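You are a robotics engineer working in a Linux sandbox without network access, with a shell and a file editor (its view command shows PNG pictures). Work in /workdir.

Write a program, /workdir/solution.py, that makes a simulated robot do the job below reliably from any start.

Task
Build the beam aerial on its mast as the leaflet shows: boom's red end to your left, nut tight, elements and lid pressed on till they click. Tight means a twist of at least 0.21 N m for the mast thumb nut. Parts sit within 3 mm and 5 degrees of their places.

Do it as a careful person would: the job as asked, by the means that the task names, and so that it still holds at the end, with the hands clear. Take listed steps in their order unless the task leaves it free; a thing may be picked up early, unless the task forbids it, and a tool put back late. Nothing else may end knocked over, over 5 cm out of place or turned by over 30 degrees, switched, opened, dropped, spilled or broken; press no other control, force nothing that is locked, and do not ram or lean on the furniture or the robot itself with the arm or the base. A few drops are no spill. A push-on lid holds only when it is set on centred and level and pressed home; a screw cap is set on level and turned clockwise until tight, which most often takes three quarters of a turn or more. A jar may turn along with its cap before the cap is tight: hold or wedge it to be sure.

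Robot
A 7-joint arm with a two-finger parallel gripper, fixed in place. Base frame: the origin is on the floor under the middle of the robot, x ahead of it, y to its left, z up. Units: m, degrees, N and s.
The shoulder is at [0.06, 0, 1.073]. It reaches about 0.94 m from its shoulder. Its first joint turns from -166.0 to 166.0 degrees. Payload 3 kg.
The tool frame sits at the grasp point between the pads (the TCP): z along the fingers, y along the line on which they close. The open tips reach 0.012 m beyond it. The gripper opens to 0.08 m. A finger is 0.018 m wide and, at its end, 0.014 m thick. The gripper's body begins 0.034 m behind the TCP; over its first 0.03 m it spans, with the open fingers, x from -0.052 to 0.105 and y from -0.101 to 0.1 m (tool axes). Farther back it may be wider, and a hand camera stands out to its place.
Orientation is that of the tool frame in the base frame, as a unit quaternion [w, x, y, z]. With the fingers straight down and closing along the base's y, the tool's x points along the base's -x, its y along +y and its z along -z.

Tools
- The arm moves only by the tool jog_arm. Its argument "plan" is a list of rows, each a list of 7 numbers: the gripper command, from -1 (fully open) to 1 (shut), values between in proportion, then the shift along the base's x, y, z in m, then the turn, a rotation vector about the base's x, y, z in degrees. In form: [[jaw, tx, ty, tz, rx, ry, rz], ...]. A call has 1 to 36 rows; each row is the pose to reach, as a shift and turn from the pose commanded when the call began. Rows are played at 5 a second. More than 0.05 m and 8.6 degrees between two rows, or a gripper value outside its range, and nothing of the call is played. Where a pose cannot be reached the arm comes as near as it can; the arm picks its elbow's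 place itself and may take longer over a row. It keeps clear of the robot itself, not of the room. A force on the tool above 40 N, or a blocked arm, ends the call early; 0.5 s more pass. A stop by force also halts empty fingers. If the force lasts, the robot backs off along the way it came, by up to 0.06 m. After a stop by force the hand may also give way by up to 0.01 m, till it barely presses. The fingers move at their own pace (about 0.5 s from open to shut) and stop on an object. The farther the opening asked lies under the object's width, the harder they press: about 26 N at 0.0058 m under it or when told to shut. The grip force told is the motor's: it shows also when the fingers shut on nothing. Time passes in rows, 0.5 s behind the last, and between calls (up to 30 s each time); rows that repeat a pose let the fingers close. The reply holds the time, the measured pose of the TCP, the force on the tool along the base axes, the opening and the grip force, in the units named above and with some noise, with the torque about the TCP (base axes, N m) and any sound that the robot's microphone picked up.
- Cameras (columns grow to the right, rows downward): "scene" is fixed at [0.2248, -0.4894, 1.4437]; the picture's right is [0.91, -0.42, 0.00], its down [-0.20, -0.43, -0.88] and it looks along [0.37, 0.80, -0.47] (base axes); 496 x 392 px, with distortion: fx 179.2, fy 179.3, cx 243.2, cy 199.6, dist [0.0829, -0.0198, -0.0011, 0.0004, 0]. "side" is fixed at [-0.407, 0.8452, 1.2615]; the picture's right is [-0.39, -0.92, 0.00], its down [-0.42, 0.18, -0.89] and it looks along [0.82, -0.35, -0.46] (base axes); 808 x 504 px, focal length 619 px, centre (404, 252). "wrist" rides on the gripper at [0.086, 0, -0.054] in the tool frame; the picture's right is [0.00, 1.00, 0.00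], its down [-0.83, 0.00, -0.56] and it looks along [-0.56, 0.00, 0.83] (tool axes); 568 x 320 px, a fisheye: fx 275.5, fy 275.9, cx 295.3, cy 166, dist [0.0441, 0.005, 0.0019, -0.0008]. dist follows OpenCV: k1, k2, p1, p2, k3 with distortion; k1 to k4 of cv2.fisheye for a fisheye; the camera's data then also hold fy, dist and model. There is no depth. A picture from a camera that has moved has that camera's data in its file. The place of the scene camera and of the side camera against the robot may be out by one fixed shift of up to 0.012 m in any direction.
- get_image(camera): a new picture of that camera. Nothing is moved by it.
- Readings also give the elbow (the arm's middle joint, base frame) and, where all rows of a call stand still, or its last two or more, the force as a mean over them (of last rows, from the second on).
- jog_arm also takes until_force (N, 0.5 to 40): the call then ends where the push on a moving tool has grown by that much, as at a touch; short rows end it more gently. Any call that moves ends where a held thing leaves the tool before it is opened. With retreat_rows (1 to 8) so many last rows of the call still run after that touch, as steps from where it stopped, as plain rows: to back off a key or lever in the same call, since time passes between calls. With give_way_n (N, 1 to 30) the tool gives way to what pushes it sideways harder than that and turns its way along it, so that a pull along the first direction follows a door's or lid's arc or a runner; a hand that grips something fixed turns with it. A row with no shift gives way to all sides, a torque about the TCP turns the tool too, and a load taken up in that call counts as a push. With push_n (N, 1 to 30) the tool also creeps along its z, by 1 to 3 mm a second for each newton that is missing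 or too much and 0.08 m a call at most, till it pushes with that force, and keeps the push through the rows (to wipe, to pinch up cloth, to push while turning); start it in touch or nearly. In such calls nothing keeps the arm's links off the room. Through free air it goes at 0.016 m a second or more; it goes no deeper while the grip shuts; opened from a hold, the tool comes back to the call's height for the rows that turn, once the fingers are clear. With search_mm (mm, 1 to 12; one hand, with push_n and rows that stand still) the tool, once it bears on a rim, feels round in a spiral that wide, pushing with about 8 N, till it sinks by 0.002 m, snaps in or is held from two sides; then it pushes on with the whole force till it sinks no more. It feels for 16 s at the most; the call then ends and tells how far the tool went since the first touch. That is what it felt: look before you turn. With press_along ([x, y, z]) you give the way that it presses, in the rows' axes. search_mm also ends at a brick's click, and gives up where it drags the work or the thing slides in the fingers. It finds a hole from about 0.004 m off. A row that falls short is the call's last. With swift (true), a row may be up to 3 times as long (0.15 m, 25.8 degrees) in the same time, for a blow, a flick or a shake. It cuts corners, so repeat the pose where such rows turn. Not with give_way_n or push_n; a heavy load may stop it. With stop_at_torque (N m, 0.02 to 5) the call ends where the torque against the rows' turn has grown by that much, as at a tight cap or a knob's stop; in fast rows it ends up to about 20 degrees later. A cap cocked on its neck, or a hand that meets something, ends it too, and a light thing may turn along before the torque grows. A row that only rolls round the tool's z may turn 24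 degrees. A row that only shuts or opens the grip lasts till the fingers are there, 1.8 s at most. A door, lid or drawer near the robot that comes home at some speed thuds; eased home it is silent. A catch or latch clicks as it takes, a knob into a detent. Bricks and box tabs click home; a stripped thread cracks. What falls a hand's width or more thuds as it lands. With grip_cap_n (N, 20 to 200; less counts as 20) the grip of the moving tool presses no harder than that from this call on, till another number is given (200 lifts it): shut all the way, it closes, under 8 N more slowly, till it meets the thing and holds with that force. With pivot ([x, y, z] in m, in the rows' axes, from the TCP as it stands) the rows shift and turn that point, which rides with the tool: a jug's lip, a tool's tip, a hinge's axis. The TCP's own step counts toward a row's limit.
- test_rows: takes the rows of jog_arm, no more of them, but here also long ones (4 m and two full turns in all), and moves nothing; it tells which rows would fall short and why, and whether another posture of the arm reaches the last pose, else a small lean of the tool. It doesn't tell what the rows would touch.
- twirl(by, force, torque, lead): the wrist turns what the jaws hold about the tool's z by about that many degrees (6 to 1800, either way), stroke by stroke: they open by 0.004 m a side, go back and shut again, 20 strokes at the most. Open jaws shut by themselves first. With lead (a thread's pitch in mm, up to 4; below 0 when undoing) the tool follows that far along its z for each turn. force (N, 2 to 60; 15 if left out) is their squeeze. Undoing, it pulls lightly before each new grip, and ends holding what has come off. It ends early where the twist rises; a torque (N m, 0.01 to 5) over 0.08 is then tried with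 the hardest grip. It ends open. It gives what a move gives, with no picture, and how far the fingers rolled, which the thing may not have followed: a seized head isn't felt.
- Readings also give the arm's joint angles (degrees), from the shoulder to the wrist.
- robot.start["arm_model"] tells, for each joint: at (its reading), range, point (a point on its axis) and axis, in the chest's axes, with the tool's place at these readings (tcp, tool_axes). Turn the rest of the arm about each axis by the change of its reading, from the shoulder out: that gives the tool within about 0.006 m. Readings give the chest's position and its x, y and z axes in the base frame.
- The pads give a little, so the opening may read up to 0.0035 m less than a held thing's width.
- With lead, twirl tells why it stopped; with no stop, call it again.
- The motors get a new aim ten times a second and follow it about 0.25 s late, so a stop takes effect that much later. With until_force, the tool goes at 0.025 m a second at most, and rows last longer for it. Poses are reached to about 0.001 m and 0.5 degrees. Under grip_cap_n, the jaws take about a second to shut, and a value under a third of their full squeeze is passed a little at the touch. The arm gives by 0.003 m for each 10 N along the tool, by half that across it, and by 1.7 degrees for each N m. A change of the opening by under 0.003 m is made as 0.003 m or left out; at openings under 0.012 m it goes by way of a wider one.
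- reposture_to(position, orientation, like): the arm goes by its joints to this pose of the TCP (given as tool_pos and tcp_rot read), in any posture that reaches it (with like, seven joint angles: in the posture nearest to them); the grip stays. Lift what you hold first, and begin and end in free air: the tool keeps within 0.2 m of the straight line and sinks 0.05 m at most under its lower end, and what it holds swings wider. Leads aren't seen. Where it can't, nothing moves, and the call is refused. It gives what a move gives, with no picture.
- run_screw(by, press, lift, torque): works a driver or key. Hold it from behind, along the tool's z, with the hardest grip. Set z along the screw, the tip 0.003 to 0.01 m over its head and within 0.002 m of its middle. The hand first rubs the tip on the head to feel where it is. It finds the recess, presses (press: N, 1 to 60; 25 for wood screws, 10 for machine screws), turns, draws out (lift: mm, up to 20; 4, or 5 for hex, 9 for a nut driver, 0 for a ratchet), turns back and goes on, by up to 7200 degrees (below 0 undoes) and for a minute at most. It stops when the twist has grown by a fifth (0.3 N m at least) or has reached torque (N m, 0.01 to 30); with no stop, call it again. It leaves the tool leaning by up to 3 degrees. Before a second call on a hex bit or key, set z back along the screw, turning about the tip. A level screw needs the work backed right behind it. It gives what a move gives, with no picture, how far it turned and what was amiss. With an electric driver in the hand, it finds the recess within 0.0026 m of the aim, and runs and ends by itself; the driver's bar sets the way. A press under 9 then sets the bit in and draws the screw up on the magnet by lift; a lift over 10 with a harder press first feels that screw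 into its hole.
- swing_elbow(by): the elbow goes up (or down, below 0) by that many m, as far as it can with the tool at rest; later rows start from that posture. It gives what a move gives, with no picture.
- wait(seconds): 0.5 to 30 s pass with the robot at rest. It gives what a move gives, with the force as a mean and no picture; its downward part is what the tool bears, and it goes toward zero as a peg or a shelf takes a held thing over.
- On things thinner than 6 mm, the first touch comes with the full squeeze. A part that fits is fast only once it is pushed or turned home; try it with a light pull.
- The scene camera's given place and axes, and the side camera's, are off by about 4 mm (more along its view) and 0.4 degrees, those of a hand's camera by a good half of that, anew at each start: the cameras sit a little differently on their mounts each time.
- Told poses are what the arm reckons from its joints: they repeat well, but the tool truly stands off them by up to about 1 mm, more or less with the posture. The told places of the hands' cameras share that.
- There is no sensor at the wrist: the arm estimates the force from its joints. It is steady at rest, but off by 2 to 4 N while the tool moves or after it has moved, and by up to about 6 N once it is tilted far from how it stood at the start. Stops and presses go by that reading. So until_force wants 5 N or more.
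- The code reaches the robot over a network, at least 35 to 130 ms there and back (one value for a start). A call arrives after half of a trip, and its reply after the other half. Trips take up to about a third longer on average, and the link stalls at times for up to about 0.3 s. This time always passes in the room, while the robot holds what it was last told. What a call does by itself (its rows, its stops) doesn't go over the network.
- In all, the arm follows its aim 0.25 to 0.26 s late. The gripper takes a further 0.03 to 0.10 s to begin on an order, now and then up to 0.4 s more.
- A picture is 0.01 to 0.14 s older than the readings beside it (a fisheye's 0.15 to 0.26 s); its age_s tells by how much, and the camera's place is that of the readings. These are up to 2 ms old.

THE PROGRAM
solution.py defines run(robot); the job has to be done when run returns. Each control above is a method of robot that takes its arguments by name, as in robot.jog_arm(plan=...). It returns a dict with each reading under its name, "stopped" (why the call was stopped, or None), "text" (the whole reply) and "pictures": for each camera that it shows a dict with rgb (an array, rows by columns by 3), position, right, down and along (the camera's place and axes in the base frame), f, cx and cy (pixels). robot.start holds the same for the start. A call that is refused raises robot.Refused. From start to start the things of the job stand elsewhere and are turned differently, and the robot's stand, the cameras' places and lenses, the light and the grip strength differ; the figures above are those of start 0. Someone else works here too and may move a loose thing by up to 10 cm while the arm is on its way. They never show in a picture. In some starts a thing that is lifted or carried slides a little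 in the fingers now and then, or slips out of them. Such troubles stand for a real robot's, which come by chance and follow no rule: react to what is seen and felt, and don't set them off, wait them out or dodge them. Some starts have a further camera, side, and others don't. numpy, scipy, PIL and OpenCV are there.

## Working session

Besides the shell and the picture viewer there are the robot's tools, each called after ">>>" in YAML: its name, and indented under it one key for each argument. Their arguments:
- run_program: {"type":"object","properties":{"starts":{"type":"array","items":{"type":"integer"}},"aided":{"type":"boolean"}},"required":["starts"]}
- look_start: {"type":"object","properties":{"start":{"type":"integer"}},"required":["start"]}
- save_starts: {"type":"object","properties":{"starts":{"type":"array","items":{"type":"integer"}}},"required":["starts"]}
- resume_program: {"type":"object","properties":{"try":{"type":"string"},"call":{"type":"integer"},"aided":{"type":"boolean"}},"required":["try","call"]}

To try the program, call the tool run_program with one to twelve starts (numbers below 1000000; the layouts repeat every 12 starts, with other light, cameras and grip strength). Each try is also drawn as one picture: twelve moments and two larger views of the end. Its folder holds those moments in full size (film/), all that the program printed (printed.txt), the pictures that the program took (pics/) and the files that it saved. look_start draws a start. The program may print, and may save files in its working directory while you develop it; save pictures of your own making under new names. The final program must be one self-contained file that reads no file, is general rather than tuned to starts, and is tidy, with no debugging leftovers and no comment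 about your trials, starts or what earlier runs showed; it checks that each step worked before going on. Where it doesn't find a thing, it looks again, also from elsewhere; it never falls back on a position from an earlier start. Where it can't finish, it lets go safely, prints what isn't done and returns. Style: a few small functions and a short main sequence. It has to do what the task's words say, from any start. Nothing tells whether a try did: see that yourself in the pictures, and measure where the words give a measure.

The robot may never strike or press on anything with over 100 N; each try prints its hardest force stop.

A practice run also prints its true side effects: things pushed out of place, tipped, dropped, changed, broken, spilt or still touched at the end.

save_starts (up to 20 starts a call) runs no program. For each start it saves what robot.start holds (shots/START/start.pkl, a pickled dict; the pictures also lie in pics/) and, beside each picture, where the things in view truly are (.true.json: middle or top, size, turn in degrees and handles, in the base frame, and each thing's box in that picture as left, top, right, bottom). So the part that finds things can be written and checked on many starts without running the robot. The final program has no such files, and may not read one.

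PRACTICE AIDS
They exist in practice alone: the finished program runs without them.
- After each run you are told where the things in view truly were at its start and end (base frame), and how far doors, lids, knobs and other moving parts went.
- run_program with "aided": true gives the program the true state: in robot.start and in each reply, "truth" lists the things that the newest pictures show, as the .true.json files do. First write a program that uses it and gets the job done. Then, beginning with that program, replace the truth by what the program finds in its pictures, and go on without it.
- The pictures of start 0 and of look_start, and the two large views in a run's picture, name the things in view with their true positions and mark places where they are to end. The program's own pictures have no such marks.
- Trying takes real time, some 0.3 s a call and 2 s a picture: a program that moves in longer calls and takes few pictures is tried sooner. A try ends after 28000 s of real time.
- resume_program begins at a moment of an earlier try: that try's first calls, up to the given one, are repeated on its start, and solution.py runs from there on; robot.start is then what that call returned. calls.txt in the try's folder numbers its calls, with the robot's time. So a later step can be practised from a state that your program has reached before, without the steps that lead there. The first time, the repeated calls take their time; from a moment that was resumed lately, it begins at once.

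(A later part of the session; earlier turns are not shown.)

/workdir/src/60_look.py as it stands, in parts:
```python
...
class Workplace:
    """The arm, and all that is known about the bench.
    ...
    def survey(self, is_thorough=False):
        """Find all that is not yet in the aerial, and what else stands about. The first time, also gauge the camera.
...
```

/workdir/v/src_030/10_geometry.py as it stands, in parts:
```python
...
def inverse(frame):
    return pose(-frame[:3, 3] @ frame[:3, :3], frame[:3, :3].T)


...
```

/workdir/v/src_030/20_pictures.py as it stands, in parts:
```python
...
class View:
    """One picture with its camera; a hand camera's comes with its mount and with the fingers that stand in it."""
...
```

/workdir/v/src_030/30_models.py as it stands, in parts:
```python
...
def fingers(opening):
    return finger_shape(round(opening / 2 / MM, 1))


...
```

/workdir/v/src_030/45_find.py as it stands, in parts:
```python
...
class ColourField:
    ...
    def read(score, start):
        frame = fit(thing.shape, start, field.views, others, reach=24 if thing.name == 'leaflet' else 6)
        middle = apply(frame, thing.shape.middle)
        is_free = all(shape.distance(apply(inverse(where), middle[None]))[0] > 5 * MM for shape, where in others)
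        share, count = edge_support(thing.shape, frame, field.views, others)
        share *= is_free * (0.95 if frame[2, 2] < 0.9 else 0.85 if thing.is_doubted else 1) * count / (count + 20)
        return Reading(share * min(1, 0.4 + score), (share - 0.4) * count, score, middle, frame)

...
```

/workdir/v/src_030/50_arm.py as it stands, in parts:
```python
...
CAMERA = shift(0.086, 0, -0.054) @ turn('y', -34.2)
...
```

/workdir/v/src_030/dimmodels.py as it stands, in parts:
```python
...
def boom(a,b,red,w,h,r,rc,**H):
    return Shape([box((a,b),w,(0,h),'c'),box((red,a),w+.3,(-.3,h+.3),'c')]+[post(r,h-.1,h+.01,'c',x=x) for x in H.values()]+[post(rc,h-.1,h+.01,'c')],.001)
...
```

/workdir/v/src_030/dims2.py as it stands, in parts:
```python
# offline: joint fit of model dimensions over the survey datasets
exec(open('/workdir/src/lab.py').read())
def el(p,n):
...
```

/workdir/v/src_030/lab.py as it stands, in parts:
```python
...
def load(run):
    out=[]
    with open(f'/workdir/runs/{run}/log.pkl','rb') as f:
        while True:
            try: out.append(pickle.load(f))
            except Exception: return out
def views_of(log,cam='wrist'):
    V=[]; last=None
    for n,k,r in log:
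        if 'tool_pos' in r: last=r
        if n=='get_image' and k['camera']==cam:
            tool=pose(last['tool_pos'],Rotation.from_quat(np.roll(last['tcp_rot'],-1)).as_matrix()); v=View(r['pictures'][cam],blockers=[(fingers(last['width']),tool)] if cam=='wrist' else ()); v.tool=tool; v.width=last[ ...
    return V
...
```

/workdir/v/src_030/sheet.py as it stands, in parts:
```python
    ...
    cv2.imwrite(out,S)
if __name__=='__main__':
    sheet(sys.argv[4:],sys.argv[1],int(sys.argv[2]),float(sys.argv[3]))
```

>>> run_program:
  starts: [1000,2113,3230,4347,5460,6577,7694,8807,9921,11035,12150,13265]
  aided: false

```text
start 1000: the program ran to its end; ended at 931 s after 437 calls; force stops 0; side effects: none; picture: runs/030_start1000/film.png
truly, at the start (base frame, m): aerial boom middle [0.197, 0.5, 0.747], turned -44.0 degrees; mast thumb nut middle [0.568, 0.599, 0.747], turned 85.0 degrees; white reflector element middle [0.504, 0.482, 0.75], turned 24.0 degrees; black dipole element middle [0.309, 0.611, 0.757], turned 129.0 degrees; red director element middle [0.522, 0.323, 0.75], turned 78.0 degrees; orange director element middle [0.146, 0.675, 0.75], turned 119.0 degrees; yellow director element middle [0.388, 0.514, 0.753], turned -38.0 degrees; green director element middle [0.234, 0.635, 0.753], turned -57.0 degrees; blue director element middle [0.397, 0.43, 0.753], turned -43.0 degrees; purple director element middle [0.302, 0.512, 0.753], turned -28.0 degrees; dipole lid middle [0.414, 0.777, 0.746], turned -106.0 degrees; swab tube middle [0.544, 0.191, 0.783], turned -35.0 degrees; flux jar middle [0.605, 0.251, 0.764], turned -35.0 degrees; alcohol bottle middle [0.665, 0.311, 0.789], turned -35.0 degrees
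truly, at the end (base frame, m): aerial boom middle [0.426, 0.614, 0.807], turned -44.0 degrees; mast thumb nut middle [0.428, 0.612, 0.822], turned -4.0 degrees; white reflector element middle [0.3, 0.735, 0.817], turned 136.0 degrees; black dipole element middle [0.333, 0.703, 0.821], turned -44.0 degrees; red director element middle [0.366, 0.671, 0.817], turned 136.0 degrees; orange director element middle [0.398, 0.64, 0.817], turned 136.0 degrees; yellow director element middle [0.458, 0.582, 0.817], turned -44.0 degrees; green director element middle [0.491, 0.55, 0.817], turned -44.0 degrees; blue director element middle [0.524, 0.518, 0.817], turned -44.0 degrees; purple director element middle [0.557, 0.486, 0.817], turned -44.0 degrees; dipole lid middle [0.333, 0.703, 0.836], turned -44.0 degrees; beam aerial leaflet middle [0.568, 0.848, 0.873], turned -42.0 degrees; blue test plug middle [0.152, 0.808, 0.746], turned -45.0 degrees; blue test plug middle [0.115, 0.845, 0.746], turned -45.0 degrees; blue test lead middle [0.048, 0.741, 0.743]; black test plug middle [0.077, 0.882, 0.746], turned -45.0 degrees
The nut is tight at 0.3 N m.
the white part is not where it was; looking again
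The aerial is built.

start 2113: the program ran to its end; ended at 894 s after 416 calls; force stops 0; side effects: none; picture: runs/030_start2113/film.png
truly, at the start (base frame, m): aerial boom middle [0.209, 0.469, 0.747], turned -47.0 degrees; mast thumb nut middle [0.511, 0.579, 0.747], turned -6.0 degrees; white reflector element middle [0.356, 0.478, 0.753], turned -56.0 degrees; black dipole element middle [0.251, 0.639, 0.757], turned -35.0 degrees; red director element middle [0.454, 0.343, 0.75], turned -169.0 degrees; orange director element middle [0.208, 0.738, 0.75], turned 50.0 degrees; yellow director element middle [0.346, 0.577, 0.753], turned -42.0 degrees; green director element middle [0.143, 0.653, 0.753], turned -35.0 degrees; blue director element middle [0.415, 0.43, 0.75], turned -38.0 degrees; purple director element middle [0.272, 0.581, 0.753], turned -46.0 degrees; dipole lid middle [0.314, 0.805, 0.746], turned -123.0 degrees; swab tube middle [0.509, 0.226, 0.783], turned -35.0 degrees
truly, at the end (base frame, m): aerial boom middle [0.39, 0.649, 0.807], turned -46.0 degrees; mast thumb nut middle [0.392, 0.647, 0.822], turned 12.0 degrees; white reflector element middle [0.269, 0.775, 0.817], turned -46.0 degrees; black dipole element middle [0.301, 0.742, 0.821], turned -46.0 degrees; red director element middle [0.333, 0.709, 0.817], turned -46.0 degrees; orange director element middle [0.364, 0.677, 0.817], turned 134.0 degrees; yellow director element middle [0.422, 0.617, 0.817], turned -46.0 degrees; green director element middle [0.454, 0.583, 0.817], turned -46.0 degrees; blue director element middle [0.485, 0.55, 0.817], turned -46.0 degrees; purple director element middle [0.517, 0.517, 0.817], turned -46.0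 degrees; dipole lid middle [0.301, 0.742, 0.836], turned 134.0 degrees; beam aerial leaflet middle [0.563, 0.769, 0.873], turned -43.0 degrees; blue test plug middle [0.116, 0.843, 0.746], turned -45.0 degrees; blue test plug middle [0.08, 0.88, 0.746], turned -45.0 degrees; blue test lead middle [0.013, 0.777, 0.743]; black test plug middle [0.042, 0.917, 0.746], turned -45.0 degrees
The nut is tight at 0.3 N m.
the green part is not where it was; looking again
The aerial is built.

start 3230: the program ran to its end; ended at 1093 s after 495 calls; force stops 0; side effects: none; picture: runs/030_start3230/film.png
truly, at the start (base frame, m): aerial boom middle [0.211, 0.464, 0.747], turned -43.0 degrees; mast thumb nut middle [0.589, 0.503, 0.747], turned -138.0 degrees; white reflector element middle [0.343, 0.484, 0.753], turned -49.0 degrees; black dipole element middle [0.244, 0.607, 0.757], turned -42.0 degrees; red director element middle [0.461, 0.324, 0.75], turned 53.0 degrees; orange director element middle [0.088, 0.728, 0.75], turned 13.0 degrees; yellow director element middle [0.363, 0.586, 0.753], turned -52.0 degrees; green director element middle [0.248, 0.735, 0.75], turned -13.0 degrees; blue director element middle [0.471, 0.437, 0.75], turned -148.0 degrees; purple director element middle [0.268, 0.56, 0.753], turned -52.0 degrees; dipole lid middle [0.154, 0.778, 0.746], turned -152.0 degrees; swab tube middle [0.509, 0.226, 0.783], turned -35.0 degrees; flux jar middle [0.569, 0.286, 0.764], turned -35.0 degrees; alcohol bottle middle [0.629, 0.346, 0.789], turned -35.0 degrees
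truly, at the end (base frame, m): aerial boom middle [0.39, 0.649, 0.807], turned -45.0 degrees; mast thumb nut middle [0.392, 0.647, 0.822], turned -50.0 degrees; white reflector element middle [0.266, 0.772, 0.817], turned -45.0 degrees; black dipole element middle [0.299, 0.74, 0.821], turned -45.0 degrees; red director element middle [0.331, 0.707, 0.817], turned 135.0 degrees; orange director element middle [0.363, 0.677, 0.817], turned -45.0 degrees; yellow director element middle [0.422, 0.617, 0.817], turned 136.0 degrees; green director element middle [0.455, 0.585, 0.817], turned -45.0 degrees; blue director element middle [0.488, 0.553, 0.817], turned 136.0 degrees; purple director element middle [0.521, 0.52, 0.817], turned -44.0 degrees; dipole lid middle [0.299, 0.74, 0.836], turned -45.0 degrees; beam aerial leaflet middle [0.492, 0.791, 0.873], turned -29.0 degrees; blue test plug middle [0.116, 0.843, 0.746], turned -45.0 degrees; blue test plug middle [0.08, 0.88, 0.746], turned -45.0 degrees; blue test lead middle [0.013, 0.777, 0.743]; black test plug middle [0.042, 0.917, 0.746], turned -45.0 degrees
The nut is tight at 0.26 N m.
the white part is not where it was; looking again
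the part slipped out of the fingers; looking again
The aerial is built.

start 4347: the program ran to its end; ended at 1010 s after 492 calls; force stops 0; side effects: none; picture: runs/030_start4347/film.png
truly, at the start (base frame, m): aerial boom middle [0.32, 0.425, 0.747], turned -41.0 degrees; mast thumb nut middle [0.667, 0.496, 0.747], turned -88.0 degrees; white reflector element middle [0.538, 0.443, 0.75], turned 145.0 degrees; black dipole element middle [0.376, 0.536, 0.757], turned -40.0 degrees; red director element middle [0.554, 0.306, 0.75], turned 143.0 degrees; orange director element middle [0.251, 0.664, 0.75], turned -48.0 degrees; yellow director element middle [0.469, 0.47, 0.75], turned -31.0 degrees; green director element middle [0.353, 0.628, 0.753], turned -25.0 degrees; blue director element middle [0.539, 0.372, 0.753], turned -42.0 degrees; purple director element middle [0.412, 0.497, 0.753], turned -50.0 degrees; dipole lid middle [0.478, 0.686, 0.746], turned 61.0 degrees; blue test lead middle [0.154, 0.706, 0.743]; black test lead middle [0.08, 0.78, 0.743]; blue test plug middle [0.258, 0.772, 0.746], turned -45.0 degrees; blue test plug middle [0.221, 0.809, 0.746], turned -45.0 degrees
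truly, at the end (base frame, m): aerial boom middle [0.531, 0.579, 0.807], turned -44.0 degrees; mast thumb nut middle [0.534, 0.576, 0.822], turned -44.0 degrees; white reflector element middle [0.406, 0.7, 0.817], turned -44.0 degrees; black dipole element middle [0.439, 0.668, 0.821], turned -44.0 degrees; red director element middle [0.472, 0.636, 0.817], turned 136.0 degrees; orange director element middle [0.503, 0.606, 0.817], turned -44.0 degrees; yellow director element middle [0.564, 0.547, 0.817], turned 136.0 degrees; green director element middle [0.597, 0.515, 0.817], turned 136.0 degrees; blue director element middle [0.63, 0.483, 0.817], turned -44.0 degrees; purple director element middle [0.663, 0.451, 0.817], turned -44.0 degrees; dipole lid middle [0.439, 0.668, 0.836], turned 136.0 degrees; blue test plug middle [0.258, 0.772, 0.746], turned -45.0 degrees; beam aerial leaflet middle [0.741, 0.711, 0.873], turned -51.0 degrees; blue test plug middle [0.221, 0.809, 0.746], turned -45.0 degrees; blue test lead middle [0.154, 0.706, 0.743]; black test plug middle [0.183, 0.847, 0.746], turned -45.0 degrees
the red part has been moved; looking again
The nut is tight at 0.3 N m.
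The aerial is built.

start 5460: the program ran to its end; ended at 887 s after 409 calls; force stops 0; side effects: none; picture: runs/030_start5460/film.png
truly, at the start (base frame, m): aerial boom middle [0.25, 0.528, 0.747], turned -45.0 degrees; mast thumb nut middle [0.513, 0.441, 0.747], turned -72.0 degrees; white reflector element middle [0.395, 0.514, 0.753], turned -51.0 degrees; black dipole element middle [0.266, 0.643, 0.757], turned -42.0 degrees; red director element middle [0.441, 0.353, 0.75], turned 104.0 degrees; orange director element middle [0.15, 0.743, 0.75], turned -179.0 degrees; yellow director element middle [0.341, 0.544, 0.753], turned -58.0 degrees; green director element middle [0.305, 0.778, 0.753], turned -53.0 degrees; blue director element middle [0.422, 0.63, 0.753], turned -39.0 degrees; purple director element middle [0.328, 0.619, 0.753], turned -61.0 degrees; dipole lid middle [0.231, 0.841, 0.746], turned -154.0 degrees; blue test lead middle [0.048, 0.812, 0.743]
truly, at the end (base frame, m): aerial boom middle [0.426, 0.685, 0.807], turned -44.0 degrees; mast thumb nut middle [0.428, 0.682, 0.822], turned -37.0 degrees; white reflector element middle [0.301, 0.807, 0.817], turned -45.0 degrees; black dipole element middle [0.334, 0.775, 0.821], turned -44.0 degrees; red director element middle [0.367, 0.742, 0.817], turned -44.0 degrees; orange director element middle [0.398, 0.712, 0.817], turned -44.0 degrees; yellow director element middle [0.458, 0.653, 0.817], turned -44.0 degrees; green director element middle [0.491, 0.621, 0.817], turned 136.0 degrees; blue director element middle [0.524, 0.588, 0.817], turned 135.0 degrees; purple director element middle [0.557, 0.556, 0.817], turned -44.0 degrees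; dipole lid middle [0.334, 0.775, 0.836], turned 136.0 degrees; beam aerial leaflet middle [0.582, 0.844, 0.873], turned -34.0 degrees; blue test plug middle [0.152, 0.879, 0.746], turned -45.0 degrees; blue test plug middle [0.115, 0.915, 0.746], turned -45.0 degrees; blue test lead middle [0.048, 0.812, 0.743]; black test plug middle [0.077, 0.953, 0.746], turned -45.0 degrees
The nut is tight at 0.3 N m.
the lid part has been moved; looking again
The aerial is built.

start 6577: the program ran to its end; ended at 1061 s after 482 calls; force stops 0; side effects: none; picture: runs/030_start6577/film.png
truly, at the start (base frame, m): aerial boom middle [0.209, 0.469, 0.747], turned -47.0 degrees; mast thumb nut middle [0.511, 0.579, 0.747], turned -6.0 degrees; white reflector element middle [0.356, 0.478, 0.753], turned -56.0 degrees; black dipole element middle [0.251, 0.639, 0.757], turned -35.0 degrees; red director element middle [0.454, 0.343, 0.75], turned -169.0 degrees; orange director element middle [0.208, 0.738, 0.75], turned 50.0 degrees; yellow director element middle [0.346, 0.577, 0.753], turned -42.0 degrees; green director element middle [0.143, 0.653, 0.753], turned -35.0 degrees; blue director element middle [0.415, 0.43, 0.75], turned -38.0 degrees; purple director element middle [0.272, 0.581, 0.753], turned -46.0 degrees; dipole lid middle [0.314, 0.805, 0.746], turned -123.0 degrees; swab tube middle [0.509, 0.226, 0.783], turned -35.0 degrees; flux jar middle [0.569, 0.286, 0.764], turned -35.0 degrees; alcohol bottle middle [0.629, 0.346, 0.789], turned -35.0 degrees
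truly, at the end (base frame, m): aerial boom middle [0.39, 0.649, 0.807], turned -45.0 degrees; mast thumb nut middle [0.392, 0.647, 0.822], turned -1.0 degrees; white reflector element middle [0.266, 0.772, 0.817], turned -45.0 degrees; black dipole element middle [0.298, 0.74, 0.821], turned -44.0 degrees; red director element middle [0.331, 0.707, 0.817], turned -45.0 degrees; orange director element middle [0.363, 0.676, 0.817], turned -45.0 degrees; yellow director element middle [0.422, 0.617, 0.817], turned -45.0 degrees; green director element middle [0.455, 0.585, 0.817], turned -45.0 degrees; blue director element middle [0.488, 0.553, 0.817], turned 135.0 degrees; purple director element middle [0.521, 0.521, 0.817], turned -44.0 degrees; dipole lid middle [0.298, 0.74, 0.836], turned 135.0 degrees; beam aerial leaflet middle [0.563, 0.769, 0.873], turned -43.0 degrees; blue test plug middle [0.116, 0.843, 0.746], turned -45.0 degrees; blue test plug middle [0.08, 0.88, 0.746], turned -45.0 degrees; blue test lead middle [0.013, 0.777, 0.743]; black test plug middle [0.042, 0.917, 0.746], turned -45.0 degrees
the part slipped out of the fingers; looking again
the lid part is not where it was; looking again
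The nut is tight at 0.3 N m.
The aerial is built.

start 7694: the program ran to its end; ended at 954 s after 453 calls; force stops 0; side effects: none; picture: runs/030_start7694/film.png
truly, at the start (base frame, m): aerial boom middle [0.211, 0.464, 0.747], turned -43.0 degrees; mast thumb nut middle [0.589, 0.503, 0.747], turned -138.0 degrees; white reflector element middle [0.343, 0.484, 0.753], turned -49.0 degrees; black dipole element middle [0.244, 0.607, 0.757], turned -42.0 degrees; red director element middle [0.461, 0.324, 0.75], turned 53.0 degrees; orange director element middle [0.088, 0.728, 0.75], turned 13.0 degrees; yellow director element middle [0.363, 0.586, 0.753], turned -52.0 degrees; green director element middle [0.248, 0.735, 0.75], turned -13.0 degrees; blue director element middle [0.471, 0.437, 0.75], turned -148.0 degrees; purple director element middle [0.268, 0.56, 0.753], turned -52.0 degrees; dipole lid middle [0.154, 0.778, 0.746], turned -152.0 degrees
truly, at the end (base frame, m): aerial boom middle [0.39, 0.649, 0.807], turned -46.0 degrees; mast thumb nut middle [0.392, 0.647, 0.822], turned -38.0 degrees; white reflector element middle [0.27, 0.775, 0.817], turned -46.0 degrees; black dipole element middle [0.302, 0.742, 0.821], turned -46.0 degrees; red director element middle [0.333, 0.709, 0.817], turned 134.0 degrees; orange director element middle [0.364, 0.677, 0.817], turned -46.0 degrees; yellow director element middle [0.422, 0.616, 0.817], turned 134.0 degrees; green director element middle [0.454, 0.583, 0.817], turned -46.0 degrees; blue director element middle [0.485, 0.55, 0.817], turned -46.0 degrees; purple director element middle [0.517, 0.517, 0.817], turned -46.0 degrees; dipole lid middle [0.302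, 0.742, 0.836], turned -46.0 degrees; beam aerial leaflet middle [0.492, 0.791, 0.873], turned -29.0 degrees; blue test plug middle [0.116, 0.843, 0.746], turned -45.0 degrees; blue test plug middle [0.08, 0.88, 0.746], turned -45.0 degrees; blue test lead middle [0.013, 0.777, 0.743]; black test plug middle [0.042, 0.917, 0.746], turned -45.0 degrees
the purple part has been moved; looking again
The nut is tight at 0.3 N m.
The aerial is built.

start 8807: the program ran to its end; ended at 812 s after 376 calls; force stops 0; side effects: none; picture: runs/030_start8807/film.png
truly, at the start (base frame, m): aerial boom middle [0.3, 0.393, 0.747], turned -45.0 degrees; mast thumb nut middle [0.691, 0.368, 0.747], turned 30.0 degrees; white reflector element middle [0.459, 0.372, 0.753], turned -49.0 degrees; black dipole element middle [0.363, 0.53, 0.757], turned -55.0 degrees; red director element middle [0.547, 0.278, 0.753], turned -67.0 degrees; orange director element middle [0.222, 0.62, 0.75], turned 100.0 degrees; yellow director element middle [0.417, 0.393, 0.753], turned -44.0 degrees; green director element middle [0.293, 0.552, 0.75], turned 140.0 degrees; blue director element middle [0.512, 0.335, 0.75], turned -56.0 degrees; purple director element middle [0.446, 0.515, 0.753], turned -40.0 degrees; dipole lid middle [0.356, 0.62, 0.746], turned -158.0 degrees; swab tube middle [0.615, 0.12, 0.783], turned -35.0 degrees
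truly, at the end (base frame, m): aerial boom middle [0.496, 0.543, 0.807], turned -45.0 degrees; mast thumb nut middle [0.499, 0.541, 0.822], turned -168.0 degrees; white reflector element middle [0.373, 0.666, 0.817], turned -45.0 degrees; black dipole element middle [0.405, 0.634, 0.821], turned -45.0 degrees; red director element middle [0.438, 0.601, 0.817], turned -46.0 degrees; orange director element middle [0.469, 0.57, 0.817], turned -45.0 degrees; yellow director element middle [0.528, 0.511, 0.817], turned -45.0 degrees; green director element middle [0.561, 0.478, 0.817], turned -45.0 degrees; blue director element middle [0.593, 0.446, 0.817], turned -45.0 degrees; purple director element middle [0.626, 0.413, 0.817], turned 135.0 degrees; dipole lid middle [0.405, 0.634, 0.836], turned -45.0 degrees; beam aerial leaflet middle [0.6, 0.676, 0.873], turned -28.0 degrees; blue test plug middle [0.222, 0.737, 0.746], turned -45.0 degrees; blue test plug middle [0.186, 0.774, 0.746], turned -45.0 degrees; blue test lead middle [0.119, 0.67, 0.743]; black test plug middle [0.148, 0.811, 0.746], turned -45.0 degrees
The nut is tight at 0.26 N m.
The aerial is built.

start 9921: the program ran to its end; ended at 1363 s after 528 calls; force stops 0; side effects: none; picture: runs/030_start9921/film.png
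truly, at the start (base frame, m): aerial boom middle [0.282, 0.437, 0.747], turned -44.0 degrees; mast thumb nut middle [0.483, 0.43, 0.747], turned 135.0 degrees; white reflector element middle [0.468, 0.533, 0.753], turned -43.0 degrees; black dipole element middle [0.339, 0.744, 0.757], turned -35.0 degrees; red director element middle [0.54, 0.355, 0.75], turned -147.0 degrees; orange director element middle [0.131, 0.681, 0.75], turned -88.0 degrees; yellow director element middle [0.273, 0.604, 0.753], turned -50.0 degrees; green director element middle [0.207, 0.626, 0.753], turned -35.0 degrees; blue director element middle [0.54, 0.514, 0.753], turned -66.0 degrees; purple director element middle [0.374, 0.549, 0.75], turned -47.0 degrees; dipole lid middle [0.294, 0.817, 0.746], turned -56.0 degrees
truly, at the end (base frame, m): aerial boom middle [0.35, 0.617, 0.748], turned -104.0 degrees; mast thumb nut middle [0.489, 0.434, 0.747], turned 135.0 degrees; white reflector element middle [0.468, 0.533, 0.753], turned -43.0 degrees; black dipole element middle [0.392, 0.425, 0.757], turned 36.0 degrees; red director element middle [0.54, 0.355, 0.75], turned -147.0 degrees; orange director element middle [0.131, 0.681, 0.75], turned -88.0 degrees; yellow director element middle [0.257, 0.589, 0.753], turned 134.0 degrees; green director element middle [0.207, 0.626, 0.753], turned -35.0 degrees; blue director element middle [0.561, 0.425, 0.753], turned -136.0 degrees; purple director element middle [0.48, 0.311, 0.75], turned 74.0 degrees; dipole lid middle [0.395, 0.534, 0.746], turned -136.0 degrees; beam aerial leaflet middle [0.587, 0.758, 0.873], turned -47.0 degrees; alcohol bottle middle [0.7, 0.346, 0.789], turned -35.0 degrees; flux jar middle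 [0.64, 0.286, 0.764], turned -35.0 degrees; swab tube middle [0.58, 0.226, 0.783], turned -35.0 degrees
the part slipped out of the fingers; looking again
the boom part has been moved; looking again
the hand met something on its way to the purple part; looking again
the hand met something on its way to the purple part; looking again
the hand cannot get at the boom part; looking again
the hand cannot get at the boom part; looking again
the hand cannot get at the boom part; looking again
the hand cannot get at the boom part; looking again
Not mounted: boom, nut, white, black, red, orange, yellow, green, blue, purple, lid

start 11035: the program ran to its end; ended at 862 s after 404 calls; force stops 0; side effects: none; picture: runs/030_start11035/film.png
truly, at the start (base frame, m): aerial boom middle [0.408, 0.377, 0.747], turned 3.0 degrees; mast thumb nut middle [0.691, 0.569, 0.747], turned 174.0 degrees; white reflector element middle [0.521, 0.582, 0.753], turned 4.0 degrees; black dipole element middle [0.317, 0.479, 0.757], turned 5.0 degrees; red director element middle [0.666, 0.456, 0.75], turned -166.0 degrees; orange director element middle [0.187, 0.565, 0.75], turned 25.0 degrees; yellow director element middle [0.447, 0.532, 0.75], turned -7.0 degrees; green director element middle [0.248, 0.503, 0.753], turned -2.0 degrees; blue director element middle [0.576, 0.61, 0.753], turned -9.0 degrees; purple director element middle [0.385, 0.495, 0.753], turned -4.0 degrees; dipole lid middle [0.274, 0.75, 0.746], turned -39.0 degrees; blue test lead middle [0.06, 0.458, 0.743]; black test lead middle [-0.045, 0.458, 0.743]; blue test plug middle [0.086, 0.578, 0.746], turned 0.0 degrees; blue test plug middle [0.034, 0.578, 0.746], turned 0.0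 degrees; black test plug middle [-0.019, 0.578, 0.746], turned 0.0 degrees
truly, at the end (base frame, m): aerial boom middle [0.417, 0.635, 0.807], turned 0.0 degrees; mast thumb nut middle [0.42, 0.635, 0.822], turned 135.0 degrees; white reflector element middle [0.242, 0.635, 0.817], turned 0.0 degrees; black dipole element middle [0.288, 0.635, 0.821], turned 0.0 degrees; red director element middle [0.334, 0.635, 0.817], turned 0.0 degrees; orange director element middle [0.378, 0.635, 0.817], turned 0.0 degrees; yellow director element middle [0.462, 0.635, 0.817], turned 180.0 degrees; green director element middle [0.508, 0.635, 0.817], turned -1.0 degrees; blue director element middle [0.554, 0.635, 0.817], turned 0.0 degrees; purple director element middle [0.6, 0.635, 0.817], turned 0.0 degrees; dipole lid middle [0.288, 0.635, 0.836], turned 180.0 degrees; blue test plug middle [0.086, 0.578, 0.746], turned 0.0 degrees; blue test plug middle [0.034, 0.578, 0.746], turned 0.0 degrees; beam aerial leaflet middle [0.551, 0.823, 0.873], turned -2.0 degrees; blue test lead middle [0.06, 0.458, 0.743]; black test plug middle [-0.019, 0.578, 0.746], turned 0.0 degrees
The nut is tight at 0.22 N m.
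The aerial is built.

start 12150: the program ran to its end; ended at 1183 s after 572 calls; force stops 0; side effects: none; picture: runs/030_start12150/film.png
truly, at the start (base frame, m): aerial boom middle [0.398, 0.218, 0.747], turned -42.0 degrees; mast thumb nut middle [0.701, 0.306, 0.747], turned -24.0 degrees; white reflector element middle [0.576, 0.179, 0.753], turned -42.0 degrees; black dipole element middle [0.467, 0.349, 0.757], turned -41.0 degrees; red director element middle [0.801, 0.139, 0.75], turned 96.0 degrees; orange director element middle [0.317, 0.43, 0.75], turned -87.0 degrees; yellow director element middle [0.595, 0.3, 0.753], turned -34.0 degrees; green director element middle [0.412, 0.391, 0.753], turned -50.0 degrees; blue director element middle [0.619, 0.13, 0.753], turned -35.0 degrees; purple director element middle [0.487, 0.281, 0.75], turned 149.0 degrees; dipole lid middle [0.516, 0.622, 0.746], turned -148.0 degrees; blue test plug middle [0.328, 0.56, 0.746], turned -45.0 degrees; blue test lead middle [0.225, 0.494, 0.743]; blue test plug middle [0.292, 0.597, 0.746], turned -45.0 degrees; black test plug middle [0.254, 0.635, 0.746], turned -45.0 degrees; black test lead middle [0.151, 0.568, 0.743]
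truly, at the end (base frame, m): aerial boom middle [0.602, 0.366, 0.807], turned -44.0 degrees; mast thumb nut middle [0.605, 0.364, 0.822], turned -41.0 degrees; white reflector element middle [0.476, 0.488, 0.817], turned -44.0 degrees; black dipole element middle [0.51, 0.456, 0.821], turned -44.0 degrees; red director element middle [0.543, 0.424, 0.817], turned 136.0 degrees; orange director element middle [0.574, 0.393, 0.817], turned 136.0 degrees; yellow director element middle [0.635, 0.335, 0.817], turned -44.0 degrees; green director element middle [0.668, 0.303, 0.817], turned -44.0 degrees; blue director element middle [0.701, 0.271, 0.817], turned -44.0 degrees; purple director element middle [0.734, 0.239, 0.817], turned -44.0 degrees; dipole lid middle [0.51, 0.456, 0.836], turned 136.0 degrees; blue test plug middle [0.328, 0.56, 0.746], turned -45.0 degrees; beam aerial leaflet middle [0.814, 0.461, 0.873], turned -61.0 degrees; blue test plug middle [0.292, 0.597, 0.746], turned -45.0 degrees; blue test lead middle [0.225, 0.494, 0.743]; black test plug middle [0.254, 0.635, 0.746], turned -45.0 degrees
The nut is tight at 0.3 N m.
the part slipped out of the fingers; looking again
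the red part is not where it was; looking again
the part slipped out of the fingers; looking again
The aerial is built.

start 13265: the program ran to its end; ended at 1543 s after 593 calls; force stops 0; side effects: none; picture: runs/030_start13265/film.png
truly, at the start (base frame, m): aerial boom middle [0.198, 0.483, 0.747], turned -43.0 degrees; mast thumb nut middle [0.567, 0.433, 0.747], turned 127.0 degrees; white reflector element middle [0.489, 0.57, 0.75], turned 54.0 degrees; black dipole element middle [0.233, 0.611, 0.757], turned -43.0 degrees; red director element middle [0.495, 0.377, 0.75], turned -177.0 degrees; orange director element middle [0.149, 0.785, 0.75], turned -81.0 degrees; yellow director element middle [0.37, 0.601, 0.753], turned -41.0 degrees; green director element middle [0.21, 0.656, 0.753], turned -47.0 degrees; blue director element middle [0.365, 0.44, 0.753], turned -59.0 degrees; purple director element middle [0.275, 0.516, 0.753], turned -70.0 degrees; dipole lid middle [0.303, 0.738, 0.746], turned -20.0 degrees
truly, at the end (base frame, m): aerial boom middle [0.198, 0.483, 0.747], turned -43.0 degrees; mast thumb nut middle [0.567, 0.433, 0.747], turned 127.0 degrees; white reflector element middle [0.489, 0.57, 0.75], turned 54.0 degrees; black dipole element middle [0.233, 0.611, 0.757], turned -43.0 degrees; red director element middle [0.495, 0.377, 0.75], turned -177.0 degrees; orange director element middle [0.149, 0.785, 0.75], turned -81.0 degrees; yellow director element middle [0.37, 0.601, 0.753], turned -41.0 degrees; green director element middle [0.21, 0.656, 0.753], turned -47.0 degrees; blue director element middle [0.365, 0.44, 0.753], turned -59.0 degrees; purple director element middle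 [0.275, 0.516, 0.753], turned -70.0 degrees; dipole lid middle [0.303, 0.738, 0.746], turned -20.0 degrees; beam aerial leaflet middle [0.46, 0.846, 0.873], turned -46.0 degrees; blue test plug middle [0.116, 0.843, 0.746], turned -45.0 degrees; blue test plug middle [0.08, 0.88, 0.746], turned -45.0 degrees; blue test lead middle [0.013, 0.777, 0.743]
the boom part was not found; looking again
the boom part was not found; looking again
the boom part was not found; looking again
the boom part was not found; looking again
the boom part was not found; looking again
the boom part was not found; looking again
the boom part was not found; looking again
the boom part was not found; looking again
Not mounted: boom, nut, white, black, red, orange, yellow, green, blue, purple, lid
```

View /workdir/runs/030_start9921/film.png

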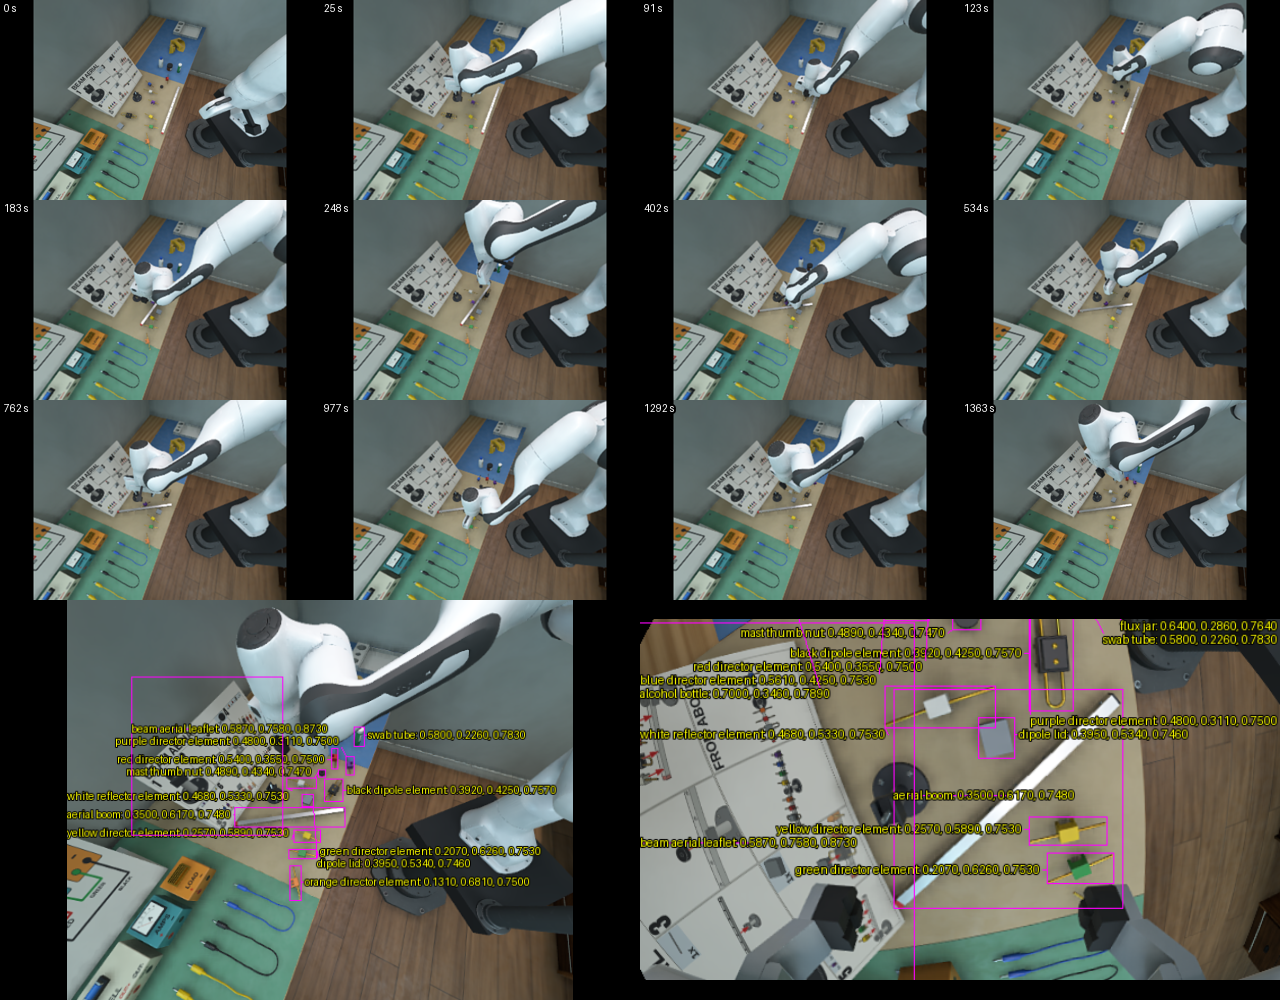

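```bash
cd /workdir
ls runs/030_start13265/pics | head -12; cat runs/030_start13265/pics/$(ls runs/030_start13265/pics | grep json | sed -n 4p); python3 - <<'E'
import cv2,glob,numpy as np
fs=sorted(glob.glob('/workdir/runs/030_start13265/pics/*wrist.png'))[1:9]
ims=[cv2.imread(f) for f in fs]; print(fs[0],ims[0].shape)
cv2.imwrite('/tmp/v.png',np.vstack([np.hstack(ims[i:i+2]) for i in (0,2,4)]))
E
```

```text
000_scene.json
000_scene.png
000_side.json
000_side.png
000_wrist.json
000_wrist.png
004_wrist.json
004_wrist.png
007_wrist.json
007_wrist.png
011_wrist.json
011_wrist.png
{"position": [0.2339, 0.5039, 1.1083], "right": [-0.6923, 0.7217, 0.0011], "down": [0.6991, 0.6703, 0.2489], "along": [0.1789, 0.173, -0.9686], "f": 275.5, "cx": 295.3, "cy": 166.0, "fy": 275.9, "dist": [0.0441, 0.005, 0.0019, -0.0008], "model": "fisheye", "age_s": 0.2}/workdir/runs/030_start13265/pics/004_wrist.png (320, 568, 3)
```

View /tmp/v.png

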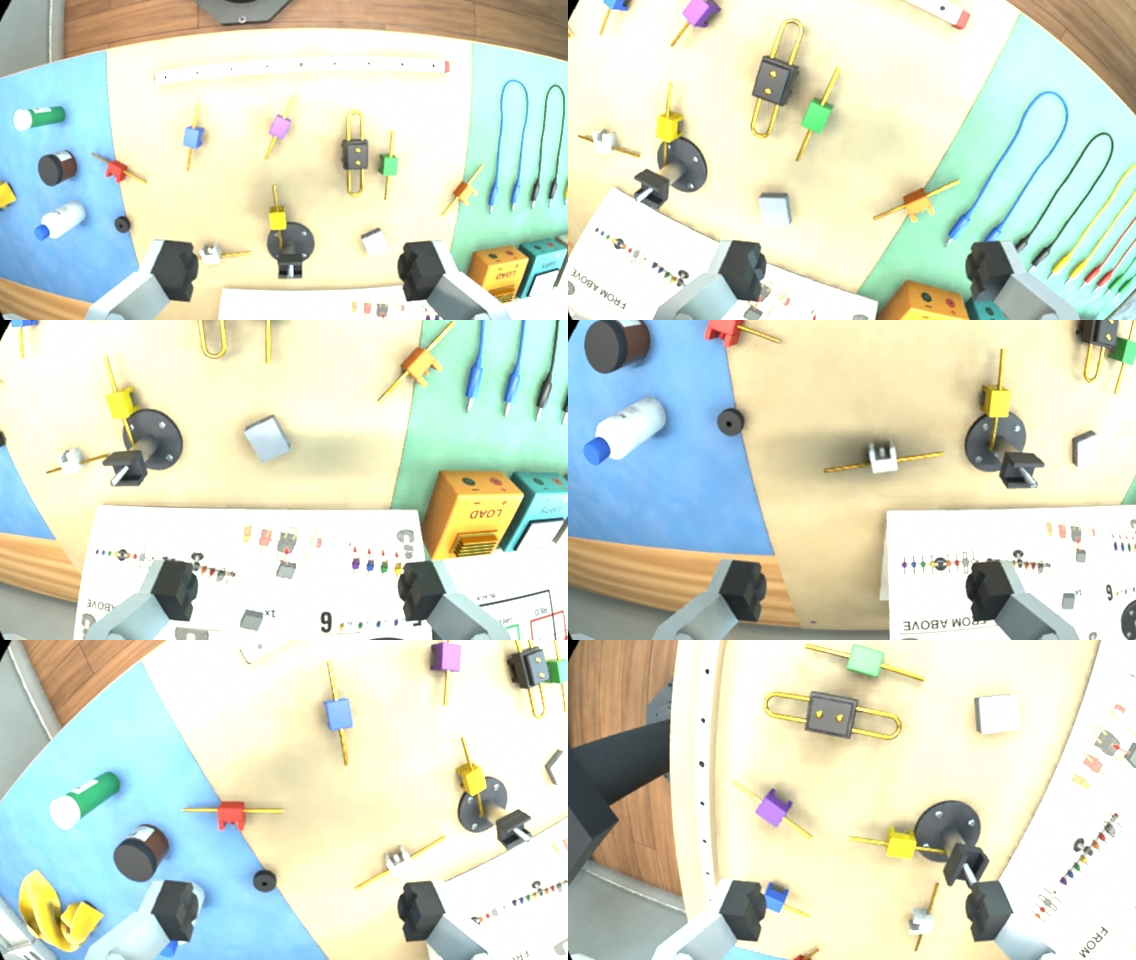

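```bash
cd /workdir && python3 - <<'E'
import cv2,glob,numpy as np
R='/workdir/runs/030_start9921/'
calls=[l.split() for l in open(R+'calls.txt')]
pics=[(int(c[0]),c[1]) for c in calls if c[-1]=='get_image']
fs=sorted(glob.glob(R+'pics/*wrist.png'))[1:]
print(len(pics),len(fs)); print([(i,p[1]) for i,p in enumerate(pics) if 140<float(p[1])<470])
E
```

```text
149 149
[(16, '140.5'), (17, '146.2'), (18, '157.3'), (19, '165.4'), (20, '172.8'), (21, '178.8'), (22, '191.9'), (23, '196.1'), (24, '199.8'), (25, '204.8'), (26, '208.7'), (27, '213.1'), (28, '218.2'), (29, '223.4'), (30, '248.9'), (31, '253.0'), (32, '256.9'), (33, '261.7'), (34, '265.7'), (35, '270.0'), (36, '275.2'), (37, '280.4'), (38, '315.7'), (39, '319.6'), (40, '323.6'), (41, '328.4'), (42, '332.3'), (43, '336.7'), (44, '341.8'), (45, '347.2'), (46, '382.7'), (47, '388.9'), (48, '397.5'), (49, '405.9'), (50, '443.2'), (51, '450.6'), (52, '454.7'), (53, '458.6'), (54, '463.6'), (55, '467.6')]
```

```bash
cd /workdir && python3 - <<'E'
import cv2,glob,numpy as np
R='/workdir/runs/030_start9921/'
fs=sorted(glob.glob(R+'pics/*wrist.png'))[1:]
ims=[cv2.imread(fs[i]) for i in (21,22,23,28,30,47)]
cv2.imwrite('/tmp/v.png',np.vstack([np.hstack(ims[i:i+2]) for i in (0,2,4)]))
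E
awk '$2>170 && $2<195' runs/030_start9921/calls.txt | tr '\n' ';'
```

```text
81 171.5 s jog_arm;82 172.7 s wait;83 172.8 s get_image;84 174.7 s jog_arm;85 176.3 s jog_arm;86 177.6 s jog_arm;87 178.7 s wait;88 178.8 s get_image;89 180.4 s jog_arm;90 182.8 s jog_arm;91 184.0 s jog_arm;92 185.4 s jog_arm;93 190.7 s jog_arm;94 191.8 s wait;95 191.9 s get_image;96 194.8 s jog_arm;
```

View /tmp/v.png

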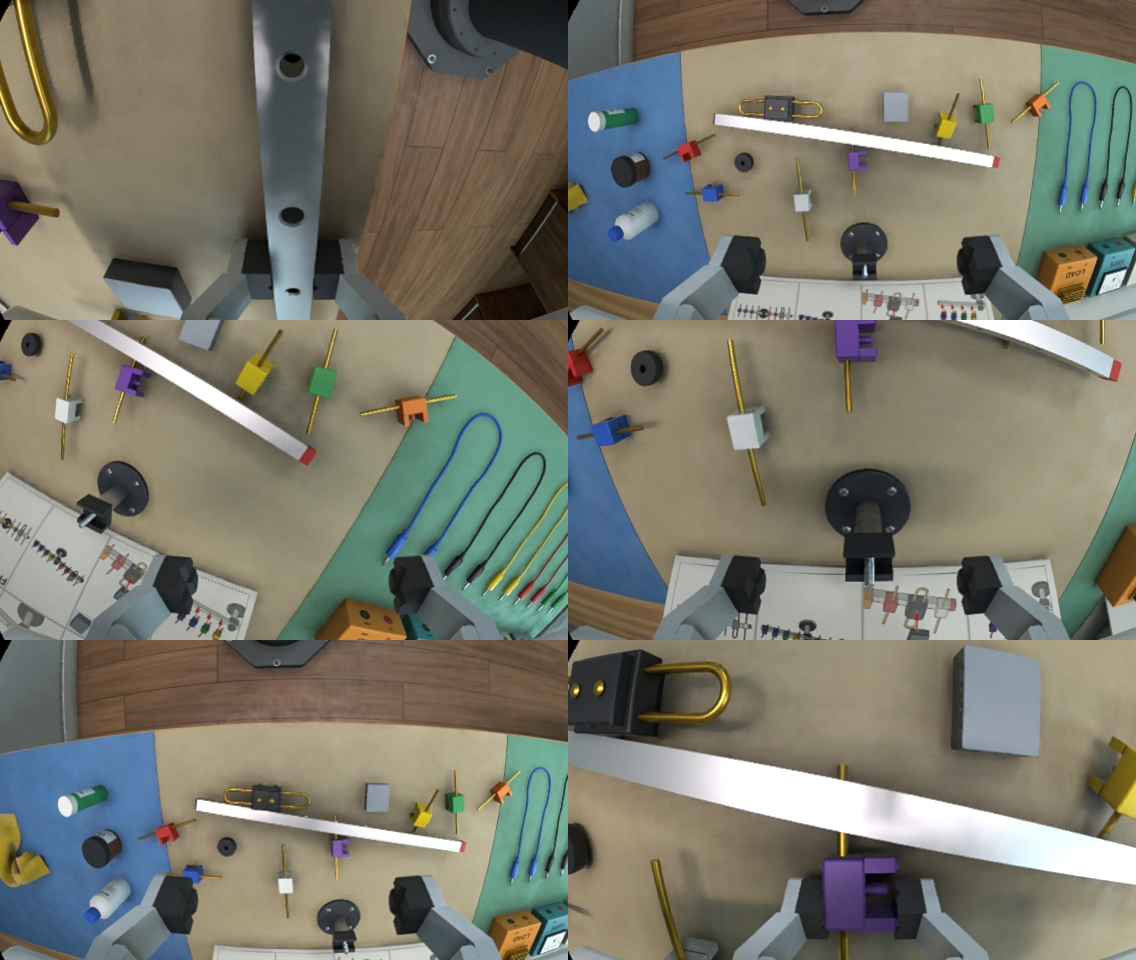

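```bash
cd /workdir && export OMP_NUM_THREADS=1 OPENBLAS_NUM_THREADS=1
cat > /tmp/pv.py <<'E'
exec(open('/workdir/src/lab.py').read())
import json
def pic_of(f):
    d=json.load(open(f[:-4]+'.json')); d['rgb']=cv2.imread(f)[...,::-1].copy(); return d
class Fake:
    def __init__(s,run):
        R=f'/workdir/runs/{run}/pics/'
        s.start={'tool_pos':[.4,.1,1.1],'tcp_rot':[0,0,1,0],'width':.08,'pictures':{c:pic_of(R+f'000_{c}.png') for c in ('scene','side','wrist') if glob.glob(R+f'000_{c}.png')}}
        s.files=sorted(glob.glob(R+'*wrist.png'))[1:]
def offline(run,first=0):
    r=Fake(run); W=Workplace(r); W.n=first; W.all=[]
    def picture():
        p=pic_of(r.files[W.n]); W.n+=1; tool=View(p).told@inverse(CAMERA)
        v=View(p,W.mount,W.cast,[(fingers(.08),tool)]); W.all.append(v); return v
    W.picture=picture; W.travel=lambda g: None
    return W
LOG=[]
def trace(*a):
    if a[0]=='find': LOG.append(a[1:])
if __name__=='__main__':
    for run in sys.argv[1:]:
        W=offline(run); LOG.clear(); t0=time.time()
        try: W.survey()
        except Exception as e: print('!!',repr(e))
        print(run,W.n,'pics',round(time.time()-t0),'s cast',W.cast.round(2),' '.join(f'{n}:{m:.2f}' for n,m,f in LOG[7:]))
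E
python3 /tmp/pv.py 030_start13265; cat src/x_survey.py; cat /tmp/e2.py; cat /tmp/mkset.py; ls /tmp/set | wc -l
```

```text
030_start13265 24 pics 112 s cast [-0.04  0.09  0.62] mast:0.51 leaflet:0.42 boom:0.17 white:0.16 black:0.12 red:0.64 orange:0.38 yellow:0.65 green:0.59 blue:0.00 purple:0.48 nut:0.85 lid:0.28 leaflet:0.39 boom:0.19 white:0.15 black:0.40 red:0.65 orange:0.33 yellow:0.64 green:0.60 blue:0.00 purple:0.57 nut:0.79 lid:0.29 leaflet:0.39 boom:0.20 white:0.15 black:0.37 red:0.64 orange:0.41 yellow:0.62 green:0.56 blue:0.00 purple:0.54 nut:0.82 lid:0.25


def run(robot):
    arm = Arm(robot)
    bench, q = locate_bench([View(p) for p in robot.start['pictures'].values()])
    print('bench', bench[:3, 3], heading(bench[:3, 0]), q)
    for u, v, dist, yaw, tilt in ((0, -.13, .38, 0, 20), (-.19, -.10, .29, 25, 10), (-.15, .05, .31, 0, 0), (.15, .05, .31, 0, 0), (.21, -.10, .29, -25, 10), (0.0, -.10, .27, -75, 10), (0, -.10, .27, 75, 10), (0, -.03, .2, 20, 5)):
        target = apply(bench, (u, v, 0))
        cam = pose(target, (attitude(heading(bench[:3, 1]) + yaw, tilt) @ CAMERA)[:3, :3]) @ shift(z=-dist)
        tool = cam @ inverse(CAMERA)
        while np.linalg.norm(posture(tool)[0] - SHOULDER) > 0.69:
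            tool = pose(-0.01 * unit((tool[:3, 3] - SHOULDER) * (1, 1, 0))) @ tool
        arm.move(tool)
        arm.note(robot.wait(seconds=0.5))
        arm.picture()
        w, roll, slack = posture(arm.tool)
        print(round(arm.reply['t']), np.round((arm.tool - tool)[:3, 3] / MM, 1), round(roll), round(slack, 1), arm.reply['joint angles'], arm.reply['stopped'])
    arm.picture('scene')
exec(open('/tmp/setlib.py').read())
for f in FILES:
    p,V,C,finds=load_set(f); out=[]; t0=time.time()
    def trace(_,name,merit,frame):
        if name=='mast' or name=='leaflet' or name not in C or C[name]['centre'][2]>.77: return
        if frame is None or merit<=.43: out.append(f'{name} low {merit:.2f} t{C[name]["tilt"]}'); return
        e=np.linalg.norm(apply(frame,p.things[name].shape.middle)[:2]-C[name]['centre'][:2])*1e3; t=np.degrees(np.arccos(np.clip(frame[2,2],-1,1)))
        dy=heading(frame[:3,1])-90-C[name]['yaw']; dy=wrap(dy) if name=='boom' else wrap(2*dy)/2 if name!='nut' and t<5 else 0
        if e>4 or abs(t-C[name]['tilt'])>15 or abs(dy)>6: out.append(f'{name} WRONG {merit:.2f} {e:.0f}mm t{t:.0f} vs {C[name]["tilt"]} dyaw {dy:.0f}')
    p.search(V,[p.things[n] for n in p.things if n in finds and n not in ('mast','leaflet')],.43)
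    if out: print(os.path.basename(f)[:-4],round(time.time()-t0),'; '.join(out),flush=True)
exec(open('/workdir/src/lab.py').read())
# dataset of surveys: pictures, known items, truth of nut/lid/black
import os,re
os.makedirs('/tmp/set',exist_ok=True)
for run in sys.argv[1:]:
    tr=[l.split() for l in open(f'/workdir/runs/{run}/trace.txt')]
    ends=sorted({int(w[0]) for w in tr if w[2]=='find'}); S=states(run)
    buf=[]; T={}; last=None; seen=set()
    with open(f'/workdir/runs/{run}/log.pkl','rb') as f:
        for i in itertools.count():
            try: n,k,r=pickle.load(f)
            except Exception: break
            T.update(truth_of([(n,k,r)]))
            if n=='get_image': buf=(buf+[(last,r['pictures']['wrist'])])[-8:]
            if 'tool_pos' in r: last={q:r[q] for q in ('tool_pos','tcp_rot','width')}
            if i in ends:
                st=i if i in S else min([s for s in S if s>i] or [S[-1]])
                C={NAMES.get(q,q.split()[0] if 'element' in q else None):t for q,t in T.items()}
                key=tuple((tuple(np.round(np.array(C[q]['centre'])/.02)),C[q]['tilt']//30) for q in ('nut','lid','black') if q in C)
                first=i==ends[0]
                if key in seen and np.random.rand()<.6: continue
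                seen.add(key)
                pickle.dump((buf,state(run,st),C,[w[3] for w in tr if w[2]=='find' and int(w[0])==i]),open(f'/tmp/set/{run}_{i}.pkl','wb'))
105
```

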